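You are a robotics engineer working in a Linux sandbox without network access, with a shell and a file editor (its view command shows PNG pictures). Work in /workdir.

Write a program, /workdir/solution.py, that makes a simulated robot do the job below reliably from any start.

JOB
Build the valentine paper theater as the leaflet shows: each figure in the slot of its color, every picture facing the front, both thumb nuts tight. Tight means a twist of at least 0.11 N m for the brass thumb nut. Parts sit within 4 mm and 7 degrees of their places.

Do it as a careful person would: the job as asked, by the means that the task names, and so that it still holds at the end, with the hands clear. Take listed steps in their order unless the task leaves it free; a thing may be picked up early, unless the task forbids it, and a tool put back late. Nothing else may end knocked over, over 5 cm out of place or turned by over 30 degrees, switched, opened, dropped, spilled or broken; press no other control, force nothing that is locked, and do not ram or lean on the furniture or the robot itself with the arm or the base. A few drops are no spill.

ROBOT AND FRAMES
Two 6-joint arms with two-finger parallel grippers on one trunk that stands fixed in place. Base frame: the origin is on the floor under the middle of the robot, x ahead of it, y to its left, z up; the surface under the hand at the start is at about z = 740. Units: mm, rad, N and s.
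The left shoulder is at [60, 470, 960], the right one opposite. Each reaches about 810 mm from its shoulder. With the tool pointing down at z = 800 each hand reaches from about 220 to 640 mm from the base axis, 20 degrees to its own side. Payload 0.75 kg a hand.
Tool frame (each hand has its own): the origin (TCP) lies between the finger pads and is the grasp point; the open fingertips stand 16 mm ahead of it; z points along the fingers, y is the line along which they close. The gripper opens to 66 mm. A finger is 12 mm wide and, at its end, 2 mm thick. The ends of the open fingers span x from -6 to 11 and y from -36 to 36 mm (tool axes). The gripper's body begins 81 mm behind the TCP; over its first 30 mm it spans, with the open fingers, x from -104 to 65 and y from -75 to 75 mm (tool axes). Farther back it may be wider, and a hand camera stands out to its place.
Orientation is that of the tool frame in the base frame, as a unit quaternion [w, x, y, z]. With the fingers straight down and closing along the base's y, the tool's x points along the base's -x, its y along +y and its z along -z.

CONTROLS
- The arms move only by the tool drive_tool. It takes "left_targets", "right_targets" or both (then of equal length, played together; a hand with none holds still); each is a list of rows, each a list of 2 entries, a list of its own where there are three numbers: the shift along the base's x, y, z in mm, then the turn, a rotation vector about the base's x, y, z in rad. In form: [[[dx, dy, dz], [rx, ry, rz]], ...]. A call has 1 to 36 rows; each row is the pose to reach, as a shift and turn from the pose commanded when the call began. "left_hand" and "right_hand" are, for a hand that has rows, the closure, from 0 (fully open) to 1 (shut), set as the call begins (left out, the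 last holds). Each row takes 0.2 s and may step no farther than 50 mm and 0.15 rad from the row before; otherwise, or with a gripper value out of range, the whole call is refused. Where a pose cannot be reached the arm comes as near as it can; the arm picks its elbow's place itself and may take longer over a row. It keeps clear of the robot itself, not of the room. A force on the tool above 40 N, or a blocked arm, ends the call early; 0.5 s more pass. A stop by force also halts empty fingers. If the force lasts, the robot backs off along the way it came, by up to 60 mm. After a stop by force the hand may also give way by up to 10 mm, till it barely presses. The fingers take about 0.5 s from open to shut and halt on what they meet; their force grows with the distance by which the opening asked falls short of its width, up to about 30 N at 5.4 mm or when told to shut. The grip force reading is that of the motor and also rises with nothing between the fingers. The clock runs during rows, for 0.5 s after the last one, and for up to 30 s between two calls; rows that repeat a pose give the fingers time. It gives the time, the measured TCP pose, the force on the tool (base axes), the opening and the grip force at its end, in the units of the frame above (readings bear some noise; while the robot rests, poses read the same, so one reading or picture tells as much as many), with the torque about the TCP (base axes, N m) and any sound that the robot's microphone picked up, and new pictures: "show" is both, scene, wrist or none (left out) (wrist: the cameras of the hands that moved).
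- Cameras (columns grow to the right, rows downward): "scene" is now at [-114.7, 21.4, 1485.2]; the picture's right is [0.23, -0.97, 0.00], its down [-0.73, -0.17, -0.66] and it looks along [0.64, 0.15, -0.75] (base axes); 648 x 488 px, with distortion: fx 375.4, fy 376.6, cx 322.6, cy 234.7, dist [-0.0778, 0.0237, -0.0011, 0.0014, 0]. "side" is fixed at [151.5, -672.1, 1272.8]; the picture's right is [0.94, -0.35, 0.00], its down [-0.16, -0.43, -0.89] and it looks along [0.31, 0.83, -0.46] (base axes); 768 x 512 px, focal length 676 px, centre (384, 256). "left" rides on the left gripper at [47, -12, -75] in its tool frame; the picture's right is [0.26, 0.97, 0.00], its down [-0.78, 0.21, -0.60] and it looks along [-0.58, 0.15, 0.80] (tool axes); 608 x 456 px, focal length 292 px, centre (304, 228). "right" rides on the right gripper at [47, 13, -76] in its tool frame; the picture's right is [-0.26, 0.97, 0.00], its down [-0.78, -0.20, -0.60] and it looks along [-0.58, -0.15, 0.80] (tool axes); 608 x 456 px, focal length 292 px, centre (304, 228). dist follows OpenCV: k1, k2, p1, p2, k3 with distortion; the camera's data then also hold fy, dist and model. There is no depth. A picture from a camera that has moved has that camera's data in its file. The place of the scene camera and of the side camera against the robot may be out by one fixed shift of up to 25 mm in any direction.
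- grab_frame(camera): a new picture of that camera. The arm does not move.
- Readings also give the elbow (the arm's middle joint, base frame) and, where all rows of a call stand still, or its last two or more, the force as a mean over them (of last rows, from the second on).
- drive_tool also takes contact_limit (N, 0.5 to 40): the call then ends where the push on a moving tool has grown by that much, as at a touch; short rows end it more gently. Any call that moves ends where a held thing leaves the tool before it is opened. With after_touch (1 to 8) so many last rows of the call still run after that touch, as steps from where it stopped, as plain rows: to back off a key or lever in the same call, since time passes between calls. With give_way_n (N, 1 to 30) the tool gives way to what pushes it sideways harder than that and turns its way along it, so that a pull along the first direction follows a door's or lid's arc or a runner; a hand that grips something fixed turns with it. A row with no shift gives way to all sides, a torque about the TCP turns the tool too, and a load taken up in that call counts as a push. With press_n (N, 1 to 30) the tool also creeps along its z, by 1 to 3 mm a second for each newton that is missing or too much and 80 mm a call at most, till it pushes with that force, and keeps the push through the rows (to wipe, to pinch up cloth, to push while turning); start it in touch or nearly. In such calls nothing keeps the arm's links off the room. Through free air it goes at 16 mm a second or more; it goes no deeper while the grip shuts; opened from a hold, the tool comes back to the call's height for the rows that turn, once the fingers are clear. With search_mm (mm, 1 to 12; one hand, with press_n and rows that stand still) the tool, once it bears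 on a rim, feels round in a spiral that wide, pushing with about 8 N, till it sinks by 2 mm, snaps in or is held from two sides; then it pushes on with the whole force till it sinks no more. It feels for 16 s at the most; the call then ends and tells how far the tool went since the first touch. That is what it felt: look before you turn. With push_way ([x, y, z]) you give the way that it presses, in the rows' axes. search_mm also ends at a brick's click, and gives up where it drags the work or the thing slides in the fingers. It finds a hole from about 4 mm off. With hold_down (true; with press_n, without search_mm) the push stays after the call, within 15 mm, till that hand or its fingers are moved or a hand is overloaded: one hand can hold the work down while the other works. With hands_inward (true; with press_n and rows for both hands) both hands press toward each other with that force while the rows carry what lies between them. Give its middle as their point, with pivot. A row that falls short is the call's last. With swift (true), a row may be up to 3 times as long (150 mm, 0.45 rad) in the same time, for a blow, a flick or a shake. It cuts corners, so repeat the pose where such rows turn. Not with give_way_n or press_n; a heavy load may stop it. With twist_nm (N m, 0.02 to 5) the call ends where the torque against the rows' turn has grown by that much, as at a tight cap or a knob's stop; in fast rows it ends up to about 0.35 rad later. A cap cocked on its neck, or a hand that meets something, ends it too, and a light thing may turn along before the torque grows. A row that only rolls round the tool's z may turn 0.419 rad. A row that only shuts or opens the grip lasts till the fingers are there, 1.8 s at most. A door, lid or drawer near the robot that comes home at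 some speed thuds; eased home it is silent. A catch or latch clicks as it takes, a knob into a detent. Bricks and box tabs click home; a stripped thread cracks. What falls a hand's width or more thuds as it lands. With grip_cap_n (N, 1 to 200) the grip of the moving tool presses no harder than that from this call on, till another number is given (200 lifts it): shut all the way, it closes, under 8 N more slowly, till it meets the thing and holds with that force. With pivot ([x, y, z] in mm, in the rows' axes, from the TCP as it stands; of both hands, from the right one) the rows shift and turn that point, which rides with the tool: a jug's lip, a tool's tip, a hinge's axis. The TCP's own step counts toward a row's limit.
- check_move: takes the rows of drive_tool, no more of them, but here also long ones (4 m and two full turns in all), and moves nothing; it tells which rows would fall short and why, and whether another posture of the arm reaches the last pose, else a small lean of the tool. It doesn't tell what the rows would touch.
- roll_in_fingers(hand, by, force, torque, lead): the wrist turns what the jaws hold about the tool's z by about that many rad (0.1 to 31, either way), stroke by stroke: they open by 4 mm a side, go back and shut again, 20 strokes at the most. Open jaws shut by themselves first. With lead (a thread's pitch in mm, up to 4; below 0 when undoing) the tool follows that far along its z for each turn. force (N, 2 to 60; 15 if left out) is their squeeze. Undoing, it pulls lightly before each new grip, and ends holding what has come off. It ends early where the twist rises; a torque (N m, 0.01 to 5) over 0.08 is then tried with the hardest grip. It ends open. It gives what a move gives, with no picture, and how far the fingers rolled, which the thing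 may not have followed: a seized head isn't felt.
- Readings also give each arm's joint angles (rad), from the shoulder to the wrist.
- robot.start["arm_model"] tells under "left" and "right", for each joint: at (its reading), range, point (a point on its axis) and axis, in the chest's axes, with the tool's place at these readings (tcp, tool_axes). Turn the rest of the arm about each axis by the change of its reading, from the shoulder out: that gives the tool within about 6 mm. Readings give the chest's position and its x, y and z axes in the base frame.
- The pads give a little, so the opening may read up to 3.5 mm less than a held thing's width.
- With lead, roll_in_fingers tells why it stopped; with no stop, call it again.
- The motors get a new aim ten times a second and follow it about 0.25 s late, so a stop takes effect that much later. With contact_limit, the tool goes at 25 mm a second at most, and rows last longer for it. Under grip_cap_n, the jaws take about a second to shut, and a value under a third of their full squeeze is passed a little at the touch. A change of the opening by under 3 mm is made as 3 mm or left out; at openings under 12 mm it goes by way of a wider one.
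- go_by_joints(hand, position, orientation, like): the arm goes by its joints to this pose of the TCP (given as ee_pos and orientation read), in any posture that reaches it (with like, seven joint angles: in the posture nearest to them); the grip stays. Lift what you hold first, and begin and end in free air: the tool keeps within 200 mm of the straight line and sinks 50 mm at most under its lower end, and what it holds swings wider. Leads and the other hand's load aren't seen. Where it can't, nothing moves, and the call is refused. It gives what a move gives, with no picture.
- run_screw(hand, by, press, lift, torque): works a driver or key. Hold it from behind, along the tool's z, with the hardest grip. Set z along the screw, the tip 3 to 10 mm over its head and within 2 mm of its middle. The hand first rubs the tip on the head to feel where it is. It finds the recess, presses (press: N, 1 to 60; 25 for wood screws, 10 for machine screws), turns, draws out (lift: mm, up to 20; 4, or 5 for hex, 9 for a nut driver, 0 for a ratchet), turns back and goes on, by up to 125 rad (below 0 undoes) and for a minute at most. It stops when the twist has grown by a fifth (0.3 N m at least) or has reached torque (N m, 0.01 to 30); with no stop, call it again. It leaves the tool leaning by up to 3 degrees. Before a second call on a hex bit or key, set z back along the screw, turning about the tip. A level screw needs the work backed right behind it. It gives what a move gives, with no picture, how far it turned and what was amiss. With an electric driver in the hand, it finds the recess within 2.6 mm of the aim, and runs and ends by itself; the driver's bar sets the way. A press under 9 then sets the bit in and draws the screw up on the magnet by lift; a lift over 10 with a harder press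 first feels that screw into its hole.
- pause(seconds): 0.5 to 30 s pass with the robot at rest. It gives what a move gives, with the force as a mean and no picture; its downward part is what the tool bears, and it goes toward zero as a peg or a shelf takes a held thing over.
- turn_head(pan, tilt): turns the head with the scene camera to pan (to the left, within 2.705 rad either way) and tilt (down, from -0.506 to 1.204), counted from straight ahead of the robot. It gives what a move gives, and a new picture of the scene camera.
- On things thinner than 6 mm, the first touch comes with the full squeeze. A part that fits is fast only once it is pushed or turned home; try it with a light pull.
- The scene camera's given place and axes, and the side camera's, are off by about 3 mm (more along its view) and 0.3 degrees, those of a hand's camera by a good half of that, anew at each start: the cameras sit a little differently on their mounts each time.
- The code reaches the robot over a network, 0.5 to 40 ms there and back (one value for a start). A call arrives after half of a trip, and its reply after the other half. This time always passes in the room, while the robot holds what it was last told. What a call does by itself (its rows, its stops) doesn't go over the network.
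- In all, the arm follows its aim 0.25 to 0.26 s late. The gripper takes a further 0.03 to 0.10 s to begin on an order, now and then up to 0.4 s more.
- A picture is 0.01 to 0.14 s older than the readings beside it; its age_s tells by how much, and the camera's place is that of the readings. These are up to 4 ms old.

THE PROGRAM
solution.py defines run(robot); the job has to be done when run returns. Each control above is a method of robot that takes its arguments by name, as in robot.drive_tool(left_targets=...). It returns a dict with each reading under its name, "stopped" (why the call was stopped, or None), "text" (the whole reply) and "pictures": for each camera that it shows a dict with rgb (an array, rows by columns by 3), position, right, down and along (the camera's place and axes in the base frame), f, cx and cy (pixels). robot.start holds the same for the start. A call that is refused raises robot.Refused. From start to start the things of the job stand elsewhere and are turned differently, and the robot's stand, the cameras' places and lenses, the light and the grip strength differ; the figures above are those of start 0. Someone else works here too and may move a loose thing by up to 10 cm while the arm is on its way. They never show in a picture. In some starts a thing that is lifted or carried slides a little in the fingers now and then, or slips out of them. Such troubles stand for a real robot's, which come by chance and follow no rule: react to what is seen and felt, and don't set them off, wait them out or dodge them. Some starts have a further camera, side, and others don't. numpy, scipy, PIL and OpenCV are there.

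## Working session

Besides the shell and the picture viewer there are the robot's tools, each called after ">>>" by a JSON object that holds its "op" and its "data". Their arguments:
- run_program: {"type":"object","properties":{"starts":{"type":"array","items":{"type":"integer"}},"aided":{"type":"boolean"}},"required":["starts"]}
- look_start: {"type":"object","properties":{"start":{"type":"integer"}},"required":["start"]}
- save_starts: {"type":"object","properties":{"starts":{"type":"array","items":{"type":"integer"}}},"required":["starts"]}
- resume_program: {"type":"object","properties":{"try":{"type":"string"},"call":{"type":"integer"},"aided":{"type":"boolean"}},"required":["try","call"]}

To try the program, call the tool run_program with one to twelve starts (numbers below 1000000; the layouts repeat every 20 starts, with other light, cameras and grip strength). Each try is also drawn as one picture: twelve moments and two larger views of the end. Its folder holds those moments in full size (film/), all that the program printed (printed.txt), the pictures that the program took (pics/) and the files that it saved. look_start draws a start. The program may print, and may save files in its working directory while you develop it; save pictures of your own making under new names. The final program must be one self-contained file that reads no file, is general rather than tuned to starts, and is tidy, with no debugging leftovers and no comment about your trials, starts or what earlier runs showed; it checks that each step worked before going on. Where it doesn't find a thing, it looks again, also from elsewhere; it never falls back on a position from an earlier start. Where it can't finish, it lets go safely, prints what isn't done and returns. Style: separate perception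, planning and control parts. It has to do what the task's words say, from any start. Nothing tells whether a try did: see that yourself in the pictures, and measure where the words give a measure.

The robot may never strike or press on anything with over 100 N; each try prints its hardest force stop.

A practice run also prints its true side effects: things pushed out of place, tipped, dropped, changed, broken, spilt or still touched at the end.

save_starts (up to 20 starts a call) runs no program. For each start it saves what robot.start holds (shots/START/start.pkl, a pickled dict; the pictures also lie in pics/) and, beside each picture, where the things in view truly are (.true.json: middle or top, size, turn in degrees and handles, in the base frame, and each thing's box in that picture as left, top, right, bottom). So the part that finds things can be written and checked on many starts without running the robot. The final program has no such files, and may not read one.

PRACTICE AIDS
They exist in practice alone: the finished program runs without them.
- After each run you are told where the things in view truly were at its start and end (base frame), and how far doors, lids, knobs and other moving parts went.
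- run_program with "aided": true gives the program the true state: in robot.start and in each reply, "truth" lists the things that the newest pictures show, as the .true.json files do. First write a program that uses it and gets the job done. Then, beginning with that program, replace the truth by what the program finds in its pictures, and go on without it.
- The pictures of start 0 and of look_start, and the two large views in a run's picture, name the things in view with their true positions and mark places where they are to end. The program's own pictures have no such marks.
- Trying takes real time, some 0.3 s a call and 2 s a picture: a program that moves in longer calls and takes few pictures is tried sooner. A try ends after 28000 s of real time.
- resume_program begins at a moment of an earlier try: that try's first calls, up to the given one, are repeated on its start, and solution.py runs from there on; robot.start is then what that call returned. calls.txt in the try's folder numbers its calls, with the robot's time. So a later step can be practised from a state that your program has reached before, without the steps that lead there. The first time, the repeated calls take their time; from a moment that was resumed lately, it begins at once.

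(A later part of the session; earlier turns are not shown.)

```bash
cd /workdir; sed -n '/PARK/,/JOB mail/p' runs/022_start1/out.txt | cut -c1-190;  sed -n '/JOB red/,$p' runs/022_start1/out.txt | cut -c1-190 | head -30
```

```text
93 PARK ROOF
99   approach roof [294.     0.84] 0.76
101   approach roof [299.     0.82] 0.74
103   closed 15.0 [-1.1 -0.3 -0.2  0.2 -0.1 -0.3] [-3.6  5.7  2. ]
112 parked [-108.5   -2.1  755.9   -0.     0.1    0.2] (np.int64(278), np.float64(0.8422035256280942))
112 PULL left [-21.1  80.1  12.8   0.  150.    0. ] [-15. -30. 764.   0.   0.   0.]
121   at handle [-0.   0.7  1.  -0.2 -0.1  0. ] [-0.6  1.6  2.6]
122   gripped 11.5
125   pulled [ 6.7  4.1  0.   0.  -0.   1.5] 0.74 0.69 [ 6.3 -6.6 -2.4] 11.5
128   pulled [ 3.6  3.6 -0.   0.   0.   1.5] 0.76 0.69 [ 6.6 -6.5 -4.2] 11.5
131   pulled [ 3.   2.9 -0.  -0.  -0.   1.4] 0.77 0.68 [-4.9 11.6  6.9] 11.5
134   pulled [3.1 2.5 0.  0.  0.  1.4] 0.76 0.69 [-4.6 12.5  5.2] 11.5
137   stage at [-12.1 -30.3 764.    0.    0.    1.4] [{'name': 'theater stage', 'centre': [500.0, 23.0, 756.0], 'size': [172.0, 116.0, 16.0], 'yaw': -90.0, 'tilt': 0, 'foot_top_z': [748.0, 7
137 JOB bear right 0.35 tilt 30.0 sweep 0.0 drop 0 skew 0
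143   approach bear [114.     0.62] 0.63
145   approach bear [128.     0.58] 0.63
147   closed 1.9 [ 0.7 -0.   0.6 -0.2  0.1 -0.2] [ 2.  -1.   3.7]
152   lookout [-250.83   25.69   63.44]
155   measure [-3.7  0.9 20.7 -0.3  0.1  0.3] grip [-1.   0.1 -0.2  0.2  0.2 -0. ] F [-1.8 -0.4  1.7] [102.     0.55] [121.    0.6] 0.68 0.73
158   measure [-0.7 -1.9 13.6 -0.6  0.1  0. ] grip [-1.1  0.2 -0.1  0.2  0.6 -0.1] F [-2.5 -2.9  1. ] [89.    0.58] [119.     0.53] 0.67 0.69
159     peck [-0. -0.] [-0.96 -0.61 -4.52] [-5.8 -4.   2. ]
160      lower 1.98 [ 0.15 -0.05  1.9 ] [-2.8 -0.8  1.8]
161      lower -1.7 [0.47 0.61 0.  ] [0.6 0.6 4.5]
163   measure [ 0.4  0.3  0.1  0.1  0.6 -0.1] grip [-0.9  0.2 -0.  -0.   0.6 -0. ] F [0.6 0.6 4.5] [66.    0.56] [111.     0.54] 0.66 0.68
168   left [-0.4  0.1  0.2 -0.1  3.7 -0. ] [97.    0.62] [131.     0.67] stage [-12.1 -30.4 764.    0.    0.    1.5]
168 JOB puppy left 0.22 tilt 30.0 sweep 0.0 drop 0 skew 0
175   approach puppy [121.     0.82] 0.74
177   approach puppy [144.     0.76] 0.73
180   closed 1.9 [-0.7  0.1  0.6  0.2 -0.1 -0.1] [2.4 0.5 2.7]
185   lookout [-250.74  -25.05   64.05]
188   measure [-2.1 -1.2 21.   0.1  0.   0.1] grip [ 0.  -0.  -0.2 -0.1  0.3 -0. ] F [ 0.5 -0.7  2.3] [91.    0.73] [131.     0.79] 0.6 0.77
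191   measure [ 0.8  1.4 14.8  0.3  0.1  0. ] grip [-0.2 -0.  -0.2 -0.1  0.4 -0. ] F [ 1.9 -2.7  2.1] [95.    0.68] [127.     0.76] 0.62 0.75
192     peck [-0. -0.] [ 2.3  -0.76  0.11] [ 3.5 -1.8  8. ]
193      lower 4.0 [ 2.15 -1.13  9.96] [ 5.9 -3.4  8. ]
195   measure [ 2.3 -0.6 10.1  0.2 -0.2  0.5] grip [-0.2 -0.  -0.   0.1  0.9 -0.1] F [ 5.9 -3.4  8. ] [68.    0.62] [110.     0.76] 0.62 0.75
196     peck [-0. -0.] [-1.68 -1.94 -0.31] [-1.6  1.1  4.4]
197     peck [-0. -0.] [-0.54  0.71 -4.65] [-3.1  3.1  2.2]
198      lower 1.85 [-0.29  0.38  2.24] [ 1.4 -2.7  3.1]
199      lower -1.7 [ 0.22  0.36 -0.08] [ 1.2 -1.3  3.5]
201   measure [ 0.2  0.7  0.1  0.2 -0.2  0.1] grip [-0.2 -0.  -0.1  0.1  1.2 -0. ] F [ 1.2 -1.3  3.5] [71.    0.53] [111.    0.8] 0.63 0.73
206   left [-0.1  0.2  0.1 -0.2  0.1  0.1] [104.     0.57] [131.     0.84] stage [-12.1 -30.2 764.    0.    0.    1.6]
206 JOB left wall left 0.0 tilt 25.0 sweep 0.0 drop 0 skew 0
212   approach left wall [231.     0.61] 0.72
214   approach left wall [282.     0.57] 0.66
219   closed 11.2 [ 4.   2.2  1.5 -0.4  0.4 -0. ] [ 0.4 -1.1  0.4]
223   lookout [-103.64 -229.7    64.  ]
226   measure [ 0.  -0.3 21.6 -0.2 -0.  -0.3] grip [-3.9  0.1 -2.   0.8 -0.6 -0.1] F [-1.   0.6  1.4] [441.     0.84] [322.     0.61] 0.75 0.71
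229   measure [ 0.3  0.1 15.2 -0.   0.2  0. ] grip [-3.8  0.2 -1.5  0.8 -0.4 -0.2] F [-3.1  4.9  0.1] [441.     0.81] [288.     0.58] 0.73 0.71
230     peck [-0. -0.] [-0.47  0.14 -1.97] [0.3 1.3 2.1]
231      lower 6.0 [-0.33 -0.08  6.36] [0.3 1.9 0.7]
232      lower 0.36 [-0.3   0.04  0.91] [ 1.9 -2.6  1.4]
233      lower -2.14 [-0.37 -0.22 -0.48] [ 1.  -1.5  3.1]
235   measure [ 0.   0.1 -0.2  0.1 -0.1  0.1] grip [-3.8  0.2 -1.9  0.7 -0.6 -0.1] F [ 1.  -1.5  3.1] [407.     0.81] [276.    0.5] 0.72 0.68
240   left [ 0.1  0.  -0.   0.  -0.1 -0.1] [441.     0.81] [260.     0.57] stage [-12.2 -30.5 764.    0.    0.    1.6]
240 JOB right wall right 0.0 tilt 25.0 sweep 0.0 drop 0 skew 0
247   approach right wall [232.     0.54] 0.69
249   approach right wall [218.     0.38] 0.58
252   closed 11.2 [-0.5  1.3  0.1  0.2 -0.   0.1] [-7.  -6.9 -0.3]
257   lookout [-115.44  245.64  149.79]
260   measure [ 0.8  0.1 21.6 -0.   0.5 -0.2] grip [ 0.6 -0.  -0.5  0.  -0.5  0. ] F [-1.1 -2.   0.4] [439.     0.79] [230.     0.51] 0.8 0.71
263   measure [ 3.3  2.7 13.1  0.5 -0.5  0.1] grip [ 0.5 -0.  -0.9  0.1 -0.6 -0. ] F [-2.9 -4.4 -0.2] [417.    0.8] [227.     0.47] 0.79 0.69
264     peck [-0. -0.] [-0.72 -0.06 -3.97] [-6.6 -7.4 -0.6]
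265      lower 4.53 [-0.94  0.56  4.4 ] [-2.1 -1.4  1.7]
266      lower -1.7 [-1.57 -0.13  1.23] [-3.6 -3.3  4.1]
267      lower -4.2 [-1.98 -0.22  1.22] [-3.8 -3.1  5.9]
269   measure [-0.1 -0.2  0.8  0.3 -1.  -0.3] grip [ 0.5 -0.  -0.4  0.1  0.4 -0.1] F [-3.8 -3.1  5.9] [384.     0.79] [248.     0.47] 0.76 0.66
274   left [ 0.2  0.1 -0.  -0.  -0.1  0.1] [446.     0.83] [241.     0.59] stage [-12.  -30.  764.    0.    0.    1.7]
274 JOB blue flat right 0.48 tilt 38.0 sweep 0.0 drop 0 skew 0
280   approach blue flat [221.     0.81] 0.73
282   approach blue flat [225.     0.67] 0.69
285   closed 1.9 [ 0.9  0.9  0.6  0.   0.2 -0.1] [-5.1 -1.1  1. ]
289   lookout [-134.8   165.42   53.54]
292   measure [ -0.7   1.3 134.9   0.2  -0.2   0.2] grip [-0.8  0.  -0.6  0.1 -0.1  0.1] F [7.9 4.7 1. ] [209.     0.71] [164.     0.59] 0.74 0.59
295   measure [ -1.1   1.2 125.    0.1  -0.1   0.3] grip [-0.8  0.  -0.6  0.1 -0.1  0.1] F [10.8  7.6  1. ] [223.     0.69] [160.     0.59] 0.73 0.64
296     peck [-0. -0.] [ 0.8  -0.18  1.73] [7.2 7.2 2.2]
298   measure [  1.3  -0.5 120.5   0.2  -0.1  -0. ] grip [-0.8  0.  -0.5  0.1 -0.1  0.1] F [7.2 7.2 2.2] [218.     0.65] [159.     0.58] 0.71 0.64
299     peck [-0.15 -0.  ] [ 0.77 -0.29  1.18] [8.9 7.8 2.4]
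301   measure [  0.8  -0.5 120.2   0.2  -0.1   0.2] grip [-0.7  0.  -0.6  0.  -0.1  0. ] F [8.9 7.8 2.4] [213.     0.66] [157.     0.57] 0.72 0.63
302     peck [-0.3   0.15] [-0.    0.64  0.13] [7.9 5.8 1. ]
304   measure [ -0.4   0.8 119.5   0.1  -0.2  -0.1] grip [-0.8  0.  -0.6  0.1 -0.1  0.1] F [7.9 5.8 1. ] [215.     0.66] [159.     0.58] 0.71 0.64
305     peck [-0.3  -0.15] [-1.51 -0.8  -2.07] [ 4.   3.1 -1. ]
306      lower 113.0 [ -0.63  -0.91 115.25] [8.5 7.2 0.5]
307      lower 109.25 [ -0.75   0.13 110.54] [8.7 7.3 1.8]
308      lower 100.79 [-0.84 -0.21 99.63] [-1.1 -0.2  1.4]
309      lower 81.42 [-0.07 -0.31 80.75] [0.8 0.5 2.9]
310      lower 56.42 [-0.8  -0.59 55.4 ] [0.2 0.2 2.3]
311      lower 31.42 [-0.01  0.26 30.35] [1.4 0.  2.7]
312      lower 6.42 [-1.27 -0.04  3.33] [-4.2 -2.8  1.3]
313      lower -1.7 [ 0.26 -0.71  0.05] [-1.7 -1.3  5.2]
315   measure [ 0.5 -0.9  0.2 -0.  -0.1 -0. ] grip [-0.8  0.  -0.5  0.1 -0.3  0.1] F [-1.7 -1.3  5.2] [28.    0.77] [128.     0.39] 0.71 0.68
320   left [ 0.1  0.   0.1  0.   0.1 -0.1] [52.    0.65] [245.    0.4] stage [-11.7 -30.  764.    0.    0.    1.8]
320 JOB green flat left 0.68 tilt 30.0 sweep 0.0 drop 5 skew 0
327   approach green flat [167.     0.76] 0.71
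329   approach green flat [172.     0.81] 0.66
331   closed 1.9 [-0.7  0.1  0.2 -0.  -0.2  0.1] [0.8 1.9 4.4]
336   lookout [-135.11 -164.95   54.19]
339   measure [ -1.1  -0.7 132.9   0.   -0.1  -0.2] grip [ 0.1 -0.  -0.5  0.   0.1  0.1] F [ 9.  -8.3  1.8] [205.    0.7] [133.     0.63] 0.7 0.7
342   measure [ -3.7   0.5 121.7   0.2   0.4  -0.3] grip [ 0.1 -0.  -0.4  0.   0.2  0.1] F [-5.1  5.4 -3. ] [206.     0.64] [132.     0.63] 0.71 0.7
343     peck [-0. -0.] [ 2.   -0.08 -0.82] [ 2.  -1.3  2.8]
344      lower 113.0 [  1.59  -0.38 114.26] [-0.3 -0.3  1.9]
345      lower 108.26 [  1.72  -0.11 110.16] [-1.5  0.8  1.3]
346      lower 99.42 [ 1.83 -0.57 99.02] [-0.7 -0.9  1.7]
347      lower 79.45 [ 1.03 -0.58 79.27] [ 2.3 -3.   2.6]
348      lower 54.45 [ 1.17  0.33 56.3 ] [-1.5 -0.6  1.7]
349      lower 29.45 [-0.08 -0.06 30.6 ] [-0.7  1.1  1.2]
350      lower 4.45 [-0.12 -1.19  6.13] [-0.3 -0.3  1.7]
351      lower 1.95 [ 0.01 -0.28  2.55] [ 1.6 -2.8  1.7]
353   measure [ 0.2  0.3  2.1 -0.2  0.1 -0.2] grip [ 0.  -0.  -0.4  0.   0.2  0.1] F [ 1.6 -2.8  1.7] [36.    0.81] [89.    0.43] 0.7 0.66
358   left [ 0.1 -0.  -0.2 -0.1  0.  -0. ] [53.    0.79] [139.    0.6] stage [-11.8 -30.3 764.    0.    0.    1.8]
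358 JOB pink flat right 0.47 tilt 30.0 sweep 0.0 drop 5 skew 0
362   approach pink flat [205.     0.72] 0.69
364   approach pink flat [218.     0.59] 0.67
367   closed 1.9 [ 0.2  0.1 -0.5 -0.  -0.1  0.1] [1.2 0.5 0.7]
372   lookout [-172.92  124.97   53.68]
375   measure [ -2.5   1.2 132.2   0.1   0.2   0.2] grip [-0.2  0.   0.3  0.1  0.2  0. ] F [8.4 7.6 2. ] [190.     0.42] [142.     0.52] 0.72 0.61
378   measure [ -1.7   1.6 126.8   0.2   0.    0.3] grip [-0.2 -0.   0.3  0.1  0.2  0. ] F [8.3 7.6 3. ] [203.     0.52] [147.    0.5] 0.73 0.59
379     peck [-0. -0.] [ 1.49  0.49 -2.27] [6.3 7.3 2.9]
380      lower 113.0 [  1.26  -0.34 111.44] [ 0.5  2.  -0.3]
381      lower 105.44 [  1.14  -0.07 103.39] [1.2 1.4 2.6]
382      lower 89.83 [ 0.16 -1.17 86.08] [0.8 1.4 0.8]
383      lower 64.83 [ 0.25  0.85 61.1 ] [2.1 2.1 2.5]
384      lower 39.83 [-0.21  1.46 37.74] [1.  1.1 2.4]
385      lower 14.83 [ 0.42 -0.38 12.9 ] [-0.1  2.1  3.4]
386      lower 3.3 [ 0.18 -0.39 -0.01] [-2.8 -3.2  1.6]
388   measure [ 0.2 -0.6 -0.1  0.2 -0.   0. ] grip [-0.2 -0.   0.3  0.1  0.3  0.1] F [-2.8 -3.2  1.6] [54.    0.61] [95.    0.63] 0.73 0.65
393   left [-0.   0.  -0.   0.   0.1 -0. ] [95.    0.65] [169.     0.78] stage [-11.6 -30.3 764.    0.    0.    1.8]
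393 JOB red flat left 0.47 tilt 30.0 sweep 0.0 drop 5 skew 0
399   approach red flat [210.     0.78] 0.78
401   approach red flat [214.     0.74] 0.79
404   closed 1.9 [ 1.  -0.5  0.  -0.3 -0.2 -0. ] [-8.3  1.9  0.1]
409   lookout [-116.68 -142.48   46.76]
412   measure [ -0.8   1.2 134.2   0.2   0.2  -0.9] grip [-1.5 -0.2 -0.2 -0.8 -0.1  0.4] F [ 5.8 -6.1  1.8] [176.     0.89] [121.     0.76] 0.66 0.71
415   measure [  0.7  -0.4 124.2  -0.   -0.   -0.3] grip [-1.5 -0.2 -0.3 -0.8  0.   0.4] F [ 8.1 -8.6  1.6] [184.     0.81] [119.     0.73] 0.65 0.67
416     peck [-0. -0.] [-0.05  0.6  -3.96] [ 8.5 -9.   2.4]
417      lower 111.54 [ -0.17   0.66 109.6 ] [ 2.1 -1.5  3.3]
418      lower 102.15 [ -0.31   0.63 100.43] [ 1.4 -0.9  1.4]
419      lower 83.58 [-1.1   1.8  83.05] [ 1.7 -1.4  2.9]
420      lower 58.58 [-0.58 -0.64 57.42] [ 1.7 -1.6  2.6]
421      lower 33.58 [ 0.78  0.97 33.29] [ 1.1 -0.4  1.8]
422      lower 8.58 [0.36 0.17 8.  ] [ 0.8 -0.2  3.2]
423      lower 3.3 [ 0.27 -0.07  1.99] [ 1.7 -2.5  2.8]
425   measure [ 0.3 -0.   1.7 -0.  -0.2  0.2] grip [-1.5 -0.2 -0.3 -0.9  0.1  0.4] F [ 1.7 -2.5  2.8] [89.    0.69] [123.    0.6] 0.61 0.59
430   left [ 0.1 -0.1 -0.1  0.  -0.2  0.1] [121.     0.75] [216.    0.8] stage [-11.9 -30.2 764.    0.    0.    1.8]
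430 JOB roof left 0.17 tilt 30.0 sweep 0.0 drop 0 skew 0
435   approach roof [240.     0.76] 0.7
437   approach roof [240.     0.74] 0.62
438 STOP left stopped in row 5 (left hand): the force on the tool passed its limit at 40 N (the readings are from after the stop); the commanded pose is now the measured one time: 695.4
left_ee_pos: [359.8, 18.6, 813.6]
left_orientation: [0.233, 0.669, 0.686, -0.166]
left_force: [0.1, -0.6, 2.1]
left_ft_torque: [-0.22, -0.51, 0.33]
left_gripper_width: 32.0
left_grip_force: 0.1
left_joint angles: [0.887, 0.588, 0.0, 1.693, 0.689, 0.428, -1.232]
left_elbow: [196.1, 301.9,
Traceback (most recent call last):
  File "solution.py", line 1964, in run
    try: globals().get('experiment', plain_run)(REC)
         ~~~~~~~~~~~~~~~~~~~~~~~~~~~~~~~~~~~~~~^^^^^
  File "solution.py", line 1923, in run
    crew.do(job)
    ~~~~~~~^^^^^
  File "solution.py", line 1909, in do
    handling.take()
    ~~~~~~~~~~~~~^^
  File "solution.py", line 1605, in take
    hand.glide(part.pose @ local @ pose(-EZ * distance), pace=8, free=distance > 0)
    ~~~~~~~~~~^^^^^^^^^^^^^^^^^^^^^^^^^^^^^^^^^^^^^^^^^^^^^^^^^^^^^^^^^^^^^^^^^^^^^
  File "solution.py", line 1518, in glide
    self.follow(path, free)
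    ~~~~~~~~~~~^^^^^^^^^^^^
  File "solution.py", line 1499, in follow
    self.send(commands)
    ~~~~~~~~~^^^^^^^^^^
  File "solution.py", line 1490, in send
    raise Trouble("the %s arm stopped: %s" % (self.name, reply["stopped"] or "out of reach"))
<run_path>.Trouble: the left arm stopped: stopped in row 5 (left hand): the force on the tool passed its limit at 40 N (the readings are from after the stop); the commanded pose is now the m
439 END cpu 85.5 sim 696.1
393 JOB red flat left 0.47 tilt 30.0 sweep 0.0 drop 5 skew 0
399   approach red flat [210.     0.78] 0.78
401   approach red flat [214.     0.74] 0.79
404   closed 1.9 [ 1.  -0.5  0.  -0.3 -0.2 -0. ] [-8.3  1.9  0.1]
409   lookout [-116.68 -142.48   46.76]
412   measure [ -0.8   1.2 134.2   0.2   0.2  -0.9] grip [-1.5 -0.2 -0.2 -0.8 -0.1  0.4] F [ 5.8 -6.1  1.8] [176.     0.89] [121.     0.76] 0.66 0.71
415   measure [  0.7  -0.4 124.2  -0.   -0.   -0.3] grip [-1.5 -0.2 -0.3 -0.8  0.   0.4] F [ 8.1 -8.6  1.6] [184.     0.81] [119.     0.73] 0.65 0.67
416     peck [-0. -0.] [-0.05  0.6  -3.96] [ 8.5 -9.   2.4]
417      lower 111.54 [ -0.17   0.66 109.6 ] [ 2.1 -1.5  3.3]
418      lower 102.15 [ -0.31   0.63 100.43] [ 1.4 -0.9  1.4]
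419      lower 83.58 [-1.1   1.8  83.05] [ 1.7 -1.4  2.9]
420      lower 58.58 [-0.58 -0.64 57.42] [ 1.7 -1.6  2.6]
421      lower 33.58 [ 0.78  0.97 33.29] [ 1.1 -0.4  1.8]
422      lower 8.58 [0.36 0.17 8.  ] [ 0.8 -0.2  3.2]
423      lower 3.3 [ 0.27 -0.07  1.99] [ 1.7 -2.5  2.8]
425   measure [ 0.3 -0.   1.7 -0.  -0.2  0.2] grip [-1.5 -0.2 -0.3 -0.9  0.1  0.4] F [ 1.7 -2.5  2.8] [89.    0.69] [123.    0.6] 0.61 0.59
430   left [ 0.1 -0.1 -0.1  0.  -0.2  0.1] [121.     0.75] [216.    0.8] stage [-11.9 -30.2 764.    0.    0.    1.8]
430 JOB roof left 0.17 tilt 30.0 sweep 0.0 drop 0 skew 0
435   approach roof [240.     0.76] 0.7
437   approach roof [240.     0.74] 0.62
438 STOP left stopped in row 5 (left hand): the force on the tool passed its limit at 40 N (the readings are from after the stop); the commanded pose is now the measured one time: 695.4
left_ee_pos: [359.8, 18.6, 813.6]
left_orientation: [0.233, 0.669, 0.686, -0.166]
left_force: [0.1, -0.6, 2.1]
left_ft_torque: [-0.22, -0.51, 0.33]
left_gripper_width: 32.0
left_grip_force: 0.1
left_joint angles: [0.887, 0.588, 0.0, 1.693, 0.689, 0.428, -1.232]
left_elbow: [196.1, 301.9,
Traceback (most recent call last):
```

```bash
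cd /workdir; wc -l src/*.py dev/*.py; cat dev/build.sh
```

```text
    93 src/a_math.py
    82 src/b_shape.py
   165 src/c_kit.py
   210 src/d_vision.py
   131 src/e_belief.py
   125 src/f_arm.py
   166 src/g_world.py
   139 src/h_plan.py
   294 src/i_jobs.py
   152 src/j_hand.py
   263 src/k_skills.py
   109 src/l_run.py
     9 dev/e10.py
     5 dev/e11.py
    24 dev/e12.py
    19 dev/e13.py
     9 dev/e14.py
    25 dev/e15.py
    17 dev/e2.py
    34 dev/e3.py
    21 dev/e4.py
    30 dev/e5.py
    19 dev/e6.py
    14 dev/e7.py
    38 dev/e8.py
    46 dev/e9.py
    27 dev/kin.py
    13 dev/lay.py
    14 dev/plans.py
    64 dev/proto.py
    38 dev/rec.py
    23 dev/replay.py
    14 dev/sheet.py
     8 dev/views.py
    35 dev/vis.py
    34 dev/vis2.py
    33 dev/xp.py
  2542 total
#!/bin/bash
cd /workdir; cat src/*.py "$@" dev/rec.py > solution.py; python3 -m py_compile solution.py && echo built
```

```bash
cd /workdir; cat src/a_math.py src/b_shape.py src/c_kit.py
```

```text
from collections import namedtuple

import cv2
import numpy as np
from scipy.spatial import cKDTree
from scipy.spatial.transform import Rotation


# ============================================================================
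# Poses: 4 x 4 matrices, lengths in mm
# ============================================================================

EX, EY, EZ = np.eye(3)
DEG = np.pi / 180


def crossing(vector):
    x, y, z = vector
    return np.array([[0.0, -z, y], [z, 0.0, -x], [-y, x, 0.0]])


def turn(vector):
    angle = np.sqrt(np.dot(vector, vector)) + 1e-15
    across = crossing(vector) / angle
    return np.eye(3) + np.sin(angle) * across + (1 - np.cos(angle)) * across @ across


def turn_vector(matrix):
    return Rotation.from_matrix(matrix[:3, :3]).as_rotvec()


def pose(position=(0, 0, 0), rotation=None):
    result = np.eye(4)
    result[:3, 3] = position
    if rotation is not None:
        result[:3, :3] = rotation
    return result


def inverse(frame):
    return pose(-frame[:3, :3].T @ frame[:3, 3], frame[:3, :3].T)


def apply(frame, points):
    return np.asarray(points, float) @ frame[:3, :3].T + frame[:3, 3]


def step(six):
    """The pose for a shift (first three) and a rotation vector (last three)."""
    return pose(six[:3], turn(six[3:]))


def as_six(frame):
    return np.r_[frame[:3, 3], turn_vector(frame)]


def adjoint(frame):
    """Takes a small step given in `frame` to the same motion given outside it."""
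    rotation = frame[:3, :3]
    return np.block([[rotation, crossing(frame[:3, 3]) @ rotation], [np.zeros((3, 3)), rotation]])


def shifted(frame, shift):
    return pose(shift) @ frame


def turned(frame, vector, about=None):
    about = frame[:3, 3] if about is None else np.asarray(about, float)
    return pose(about, turn(vector)) @ pose(-about) @ frame


def between(start, end, part):
    return pose(start[:3, 3] + part * (end[:3, 3] - start[:3, 3]),
                turn(part * turn_vector(end @ inverse(start))) @ start[:3, :3])


def apart(one, other):
    """The distance and the angle between two poses."""
    return np.linalg.norm(one[:3, 3] - other[:3, 3]), np.linalg.norm(turn_vector(inverse(one) @ other))


def unit(vector):
    return np.asarray(vector, float) / (np.linalg.norm(vector, axis=-1, keepdims=True) + 1e-12)


def heading(frame):
    return np.arctan2(frame[1, 0], frame[0, 0])


def wrapped(angle, period=2 * np.pi):
    return (angle + period / 2) % period - period / 2


# ============================================================================
# Shapes: flat coloured faces with sample points along their outlines
# ============================================================================

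class Shape:
    SPACING = 1.5

    def __init__(self):
        self.faces = []
        self.samples = []
        self.boxes = []

    def face(self, corners, colour, layer=0, edges=True):
        """Add a face, its corners counter-clockwise from outside. Higher layers are painted on top."""
        corners = np.asarray(corners, float)
        following = np.roll(corners, -1, 0)
        normal = unit(np.cross(corners, following).sum(0))
        for k, (a, b) in enumerate(zip(corners, following)):
            length = np.linalg.norm(b - a)
            if length < 0.5 or not (edges[k] if isinstance(edges, list) else edges):
                continue
            count = max(1, int(length / self.SPACING))
            points = a + (np.arange(count)[:, None] + 0.5) / count * (b - a)
            rest = np.r_[np.cross(normal, (b - a) / length), (b - a) / length, len(self.faces)]
            self.samples.append(np.c_[points, np.tile(rest, (count, 1))])
        self.faces.append((corners, normal, np.array(colour, float), layer))
        return self

    def prism(self, outline, axis, low, high, sides, low_colour=None, high_colour=None, smooth=False):
        """Add an outline, given in the two axes that follow `axis`, drawn out from low to high."""
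        outline = counter_clockwise(outline)
        lower, upper = lift(outline, axis, low), lift(outline, axis, high)
        self.face(upper, sides if high_colour is None else high_colour)
        self.face(lower[::-1], sides if low_colour is None else low_colour)
        for k in range(len(outline)):
            n = (k + 1) % len(outline)
            self.face([lower[k], lower[n], upper[n], upper[k]], sides, edges=[True, not smooth] * 2)
        self.boxes.append((lower.min(0), upper.max(0)))
        return self

    def box(self, centre, size, low, high, sides, top=None):
        return self.prism(rectangle(centre, size), 2, low, high, sides, None, top)

    def paint(self, outline, level, colour, layer=1, axis=2, facing=1):
        return self.face(lift(counter_clockwise(outline)[::facing], axis, level), colour, layer)

    def finish(self, sharp=None):
        """`sharp` tells which outline points are known well enough to be fitted."""
        self.samples = np.concatenate(self.samples + [np.zeros((0, 10))])
        if sharp is not None:
            self.samples = self.samples[sharp(self.samples[:, :3])]
        self.corners = np.concatenate([face[0] for face in self.faces])
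        self.starts = np.cumsum([0] + [len(face[0]) for face in self.faces])
        self.normals = np.array([face[1] for face in self.faces])
        self.colours = np.array([face[2] for face in self.faces])
        self.boxes = np.array(self.boxes, float).reshape(-1, 2, 3)
        return self


def counter_clockwise(outline):
    outline = np.asarray(outline, float)
    following = np.roll(outline, -1, 0)
    return outline if (outline[:, 0] * following[:, 1] - outline[:, 1] * following[:, 0]).sum() > 0 else outline[::-1]


def lift(outline, axis, level):
    return np.roll(np.c_[outline, np.full(len(outline), float(level))], axis + 1, 1)


def rectangle(centre, size):
    return np.array(centre, float) + np.array([[-1, -1], [1, -1], [1, 1], [-1, 1]]) * np.array(size) / 2


def circle(centre, diameter, count=20):
    angles = np.arange(count) * 2 * np.pi / count
    return np.array(centre, float) + diameter / 2 * np.c_[np.cos(angles), np.sin(angles)]


def mirrored(half):
    return list(half) + [(-y, z) for y, z in half[::-1] if y != 0]


# ============================================================================
# The kit: what its parts look like, where the board holds them and where the
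# leaflet puts them. The world frame is the board's: x away from the robot,
# y to its left, z the height over the floor.
# ============================================================================

TABLE_TOP, BOARD_TOP, STAGE_TOP = 740.0, 748.0, 764.0
BOARD_SIZE, STAGE_SIZE, ROOF_SIZE = (320, 720), (116, 172), (52, 172)
STAGE_HOME = (41, 0, STAGE_TOP)
CARD, TAB = 3.0, 10.0
FLAT_WIDTH, FLAT_HEIGHT = 139.0, 118.0
WALL_MIDDLE, WALL_APART, WALL_HEIGHT, WALL_TAB = 4.0, 71.0, 119.0, 12.0
STUD_APART, STUD_HEIGHT = 73.5, 18.0
ROOF_PLATE, ROOF_HEIGHT = 8.0, 20.0
NUT_WIDTH, NUT_HEIGHT = 25.0, 12.0

WHITE, DARK, BRASS = (200, 190, 183), (62, 45, 28), (190, 140, 45)
WOOD, WOOD_SIDE, MAT, TABLE = (195, 158, 110), (165, 128, 88), (110, 125, 160), (170, 135, 100)
CARD_BACK, CARD_BORDER = (140, 110, 85), (215, 210, 215)

FOOT = [(-11, 15), (-11, 10), (-8, 10), (-8, 0), (8, 0), (8, 10), (11, 10), (11, 15)]
HEART = [(0, 50), (6, 58.5), (12, 61.5), (18, 61), (24.5, 57), (27, 49), (26, 42), (20, 33), (11.5, 24), (14, 15),
         (15, 14), (15, 10), (12, 10), (12, 0)]

# name: (stand, stand's length, outline, colour of the face, colour of the tab, coloured areas)
CUT_OUTS = {
    "mail box": ((-105, -235), 28, FOOT + mirrored([(2.5, 15), (2.5, 38.5), (9, 38.5), (9, 54), (6, 58)]),
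                 CARD_BORDER, (60, 105, 55),
                 [(mirrored([(8.2, 39.3), (8.2, 53.5), (5.5, 57)]), (125, 140, 120)),
                  (mirrored([(1.6, 16), (1.6, 39)]), (160, 110, 95)),
                  (mirrored([(7.5, 12), (6.5, 14.5), (2.5, 16)]), (95, 135, 80))]),
    "lamb": ((-105, 235), 28,
             FOOT + [(5.5, 15), (5.5, 29), (8.8, 29.5), (8.8, 48), (6, 50), (9.5, 54), (8.5, 57), (9.5, 61), (6, 65),
                     (2, 64), (-3, 67), (-7, 65), (-11, 62), (-9, 57), (-9.5, 54), (-6, 50), (-8.8, 48), (-8.8, 29.5),
                     (-5.5, 29), (-5.5, 15)], CARD_BORDER, (65, 100, 155),
             [(mirrored([(8, 30.5), (7, 41), (8.3, 46), (4.5, 49.3)]), (95, 130, 160)),
              (mirrored([(4.3, 19.5), (4.3, 30)]), (170, 135, 120)),
              (mirrored([(3, 49.8), (8.3, 54), (6, 59)]), (180, 150, 135))]),
    "bear": ((-70, -310), 28,
             FOOT + [(5, 15), (4.5, 28), (9, 29), (9, 38), (12.5, 45), (9, 55), (7, 59), (11, 64), (8, 72), (-1, 73),
                     (-4, 76.5), (-9, 74), (-9, 68), (-11, 64), (-7.5, 59), (-9.5, 55), (-13.5, 45), (-10, 38),
                     (-10, 29), (-6.5, 28), (-6.5, 15)], CARD_BORDER, (115, 55, 85),
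             [([(7.5, 30), (7.5, 39), (11.3, 45), (7.5, 55), (-8, 55), (-12, 45), (-8.5, 39), (-8.5, 30)], (205, 125, 150)),
              (rectangle((-1, 24), (8, 7)), (190, 95, 110)),
              ([(7, 66), (7, 71), (-2, 72), (-5, 75), (-8.5, 73), (-7.5, 66)], (190, 80, 110))]),
    "puppy": ((-70, 310), 28,
              FOOT + [(7.5, 16), (7.5, 28), (11.5, 35), (12, 52), (9, 60), (7, 62), (9, 70), (5, 78), (0, 79.5), (-7, 77),
                      (-10.5, 70), (-9.5, 61), (-13.5, 54), (-12, 46), (-13.5, 40), (-11, 32), (-8, 28), (-8.5, 16)],
              CARD_BORDER, (75, 70, 80),
              [([(6.5, 29.5), (10.5, 36), (10.7, 52), (8, 59.5), (-8, 60), (-12.3, 53), (-9, 45), (-8.5, 30)], (135, 130, 135)),
               (rectangle((-0.5, 21), (13, 16)), (70, 62, 72)),
               ([(6, 62), (7.5, 70), (4, 77), (-6, 76.5), (-9.3, 69), (-8, 62)], (125, 105, 100))]),
    "heart": ((-70, 155), 36, mirrored(HEART), (175, 150, 95), (115, 108, 100),
              [(mirrored([(0, 48.5), (7, 56), (14, 58.5), (21, 56), (24, 49), (23.5, 44), (18, 36), (0, 16)]), (160, 50, 70))]),
    "bush": ((-70, -155), 42,
             [(-15, 10), (-15, 0), (15, 0), (15, 10), (27.5, 10), (29, 16), (26, 22), (20, 25.5), (17, 25.5), (13, 31),
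              (7.5, 32.5), (0, 29), (-7, 31.5), (-14, 29), (-17, 24), (-23, 23), (-29, 17), (-27.5, 10)],
             (60, 100, 68), (115, 108, 100), []),
}

# name: (place on the stage, colour round the slot)
FIGURE_SLOTS = {"mail box": ((-20, 43), (85, 145, 80)), "lamb": ((28, -2), (90, 130, 190)),
                "bear": ((4, 20), (210, 110, 150)), "puppy": ((4, -20), (110, 98, 98))}
BUSH_SLOT = (-48, -30)

# name: (stand, groove in the walls, colour, half of the window)
FLATS = {"blue flat": ((130, -272), 36, (120, 160, 205), []),
         "green flat": ((30, 272), 12, (105, 140, 95), [(46, 6), (46, 52), (43, 65), (36, 76), (24, 83.5), (0, 86)]),
         "pink flat": ((30, -272), -12, (215, 145, 180), [(51, 6), (51, 55), (44, 78), (35, 86), (18, 93), (0, 95)]),
         "red flat": ((130, 272), -36, (160, 55, 65), [(57.5, 6), (58.5, 40), (56, 65), (46, 87), (30, 99), (0, 103.5)])}
WALL_STAND = (75, 148)
BATTEN = (-100, 45)


def table_shape():
    shape = Shape().face(lift(rectangle((100, 0), (700, 1500)), 2, TABLE_TOP), TABLE, edges=False)
    leaflet = [((190, -320, TABLE_TOP), (450, 320, 850)), ((220, -320, TABLE_TOP), (450, 320, 1050))]
    shape.boxes += [((-250, -750, 700), (450, 750, TABLE_TOP))] + leaflet
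    return shape.finish()


def board_shape():
    shape = Shape().box((0, 0), BOARD_SIZE, TABLE_TOP, BOARD_TOP, WOOD_SIDE, WOOD)
    shape.paint(rectangle((0, 0), np.subtract(BOARD_SIZE, 2)), BOARD_TOP, MAT)
    stands = [(stand, (19, length), 761.7, (3.6, length - 11.4)) for stand, length, *_ in CUT_OUTS.values()]
    stands += [(stand, (19, 150.6), 764.7, (3.8, 139.6)) for stand, *_ in FLATS.values()]
    for side in (1, -1):
        stands.append((np.multiply(WALL_STAND, (1, side)), (72, 22), 762.8, (60.6, 6.5)))
        shape.box(np.multiply(BATTEN, (1, side)), (40, 10), BOARD_TOP, BOARD_TOP + 8, WOOD_SIDE, WOOD)
    for centre, size, top, slot in stands:
        shape.box(centre, size, BOARD_TOP, top, WOOD_SIDE, WOOD).paint(rectangle(centre, slot), top, DARK)
    return shape.finish()


def stage_shape():
    """Its origin is the middle of its top."""
    shape = Shape().box((0, 0), STAGE_SIZE, BOARD_TOP - STAGE_TOP, 0, (150, 110, 70), (200, 165, 115))
    shape.paint(rectangle((0, -8), (STAGE_SIZE[1], 16)), -STAGE_SIZE[0] / 2, (200, 85, 115), axis=0, facing=-1)
    for centre, colour in FIGURE_SLOTS.values():
        shape.paint(rectangle(centre, (13, 26)), 0, colour).paint(rectangle(centre, (3.4, 16.5)), 0, DARK, 2)
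    for side in (1, -1):
        shape.paint(rectangle((WALL_MIDDLE, side * WALL_APART), (60.5, 6.4)), 0, DARK)
    return shape.paint(rectangle(BUSH_SLOT, (3.4, 30.6)), 0, DARK).finish()


def cut_out_shape(outline, colour, tab_colour, areas):
    """Its origin is the middle of its tab's end; the picture faces -x."""
    shape = Shape().prism(outline, 0, -CARD / 2, CARD / 2, WHITE, colour, CARD_BACK, smooth=True)
    tab = [(y, z) for y, z in outline if z == 0]
    for area, area_colour in areas + [(tab + [(y, TAB) for y, _ in tab[::-1]], tab_colour)]:
        shape.paint(area, -CARD / 2, area_colour, axis=0, facing=-1)
    return shape.finish()


def flat_shape(colour, window):
    """Its origin is the middle of its lower edge; the picture faces -x."""
    half = FLAT_WIDTH / 2
    outline = mirrored([(0, FLAT_HEIGHT), (half, FLAT_HEIGHT), (half, 0)] + ([(0.01, 0), (0.01, 6)] + window if window else []))
    shape = Shape().prism(outline, 0, -CARD / 2, CARD / 2, np.multiply(colour, 1.05), colour, CARD_BACK, smooth=True)
    if not window:
        shape.paint(rectangle((0, 10), (FLAT_WIDTH, 20)), -CARD / 2, (105, 145, 95), axis=0, facing=-1)
    return shape.finish(lambda points: (np.abs(points[:, 1]) > half - 0.1) | (points[:, 2] % FLAT_HEIGHT < 0.1))


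def wall_shape():
    """Its origin is the middle of its lower face, the tab hangs below; the grooves face -y."""
    outline = [(48, 6), (-48, 6), (-48, -6)]
    for x in (-36, -12, 12, 36):
        outline += [(x - 1.8, -6), (x - 1.8, -1), (x + 1.8, -1), (x + 1.8, -6)]
    shape = Shape().prism(outline + [(48, -6)], 2, 0, WALL_HEIGHT, WHITE)
    for k, (corners, normal, _, layer) in enumerate(shape.faces):
        if corners[:, 1].max() == -1:
            shape.faces[k] = (corners, normal, np.array([100.0, 92.0, 88.0]), layer)
    shape.box((0, 0), (60, 6), -WALL_TAB, 0, WHITE)
    stud = circle((0, STUD_APART - WALL_APART), 5, 10)
    return shape.prism(stud, 2, WALL_HEIGHT, WALL_HEIGHT + STUD_HEIGHT, BRASS, smooth=True).finish()


def roof_shape():
    """Its origin is the middle of its lower face."""
    shape = Shape().box((0, 0), ROOF_SIZE, 0, ROOF_PLATE, WHITE)
    shape.box((0, 0), (16, 44), ROOF_PLATE, ROOF_HEIGHT, (185, 150, 70), (190, 155, 80))
    for side in (1, -1):
        shape.paint(circle((0, side * STUD_APART), 8, 12), ROOF_PLATE, (90, 85, 85))
    return shape.paint(rectangle((0, 0), (3.5, 24.6)), ROOF_HEIGHT, DARK).finish()


def nut_shape():
    """Its origin is the middle of its lower face."""
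    shape = Shape().prism(circle((0, 0), NUT_WIDTH, 20), 2, 0, NUT_HEIGHT, (150, 110, 40), None, BRASS, smooth=True)
    return shape.paint(circle((0, 0), 6, 10), NUT_HEIGHT, (60, 45, 25)).finish()


def finger_shape(side):
    """The end of one finger with the jaws shut, in the tool frame."""
    tip = np.array([(-1.53, 0, 16.73), (8.63, 0, 16.73), (8.28, 2.17, 16.73), (-3.01, 2.17, 16.73)])
    base = np.array([(-15.23, 3.71, -22), (-0.3, 3.71, -22), (16.18, 18.67, -22), (-15.23, 18.67, -22)])
    tip, base = ((corners * (1, side, 1))[::side] for corners in (tip, base))
    shape = Shape().face(tip, (30, 30, 30))
    for k in range(4):
        n = (k + 1) % 4
        shape.face([base[k], base[n], tip[n], tip[k]], (30, 30, 30), edges=[False, True, True, True])
    return shape.finish()
```

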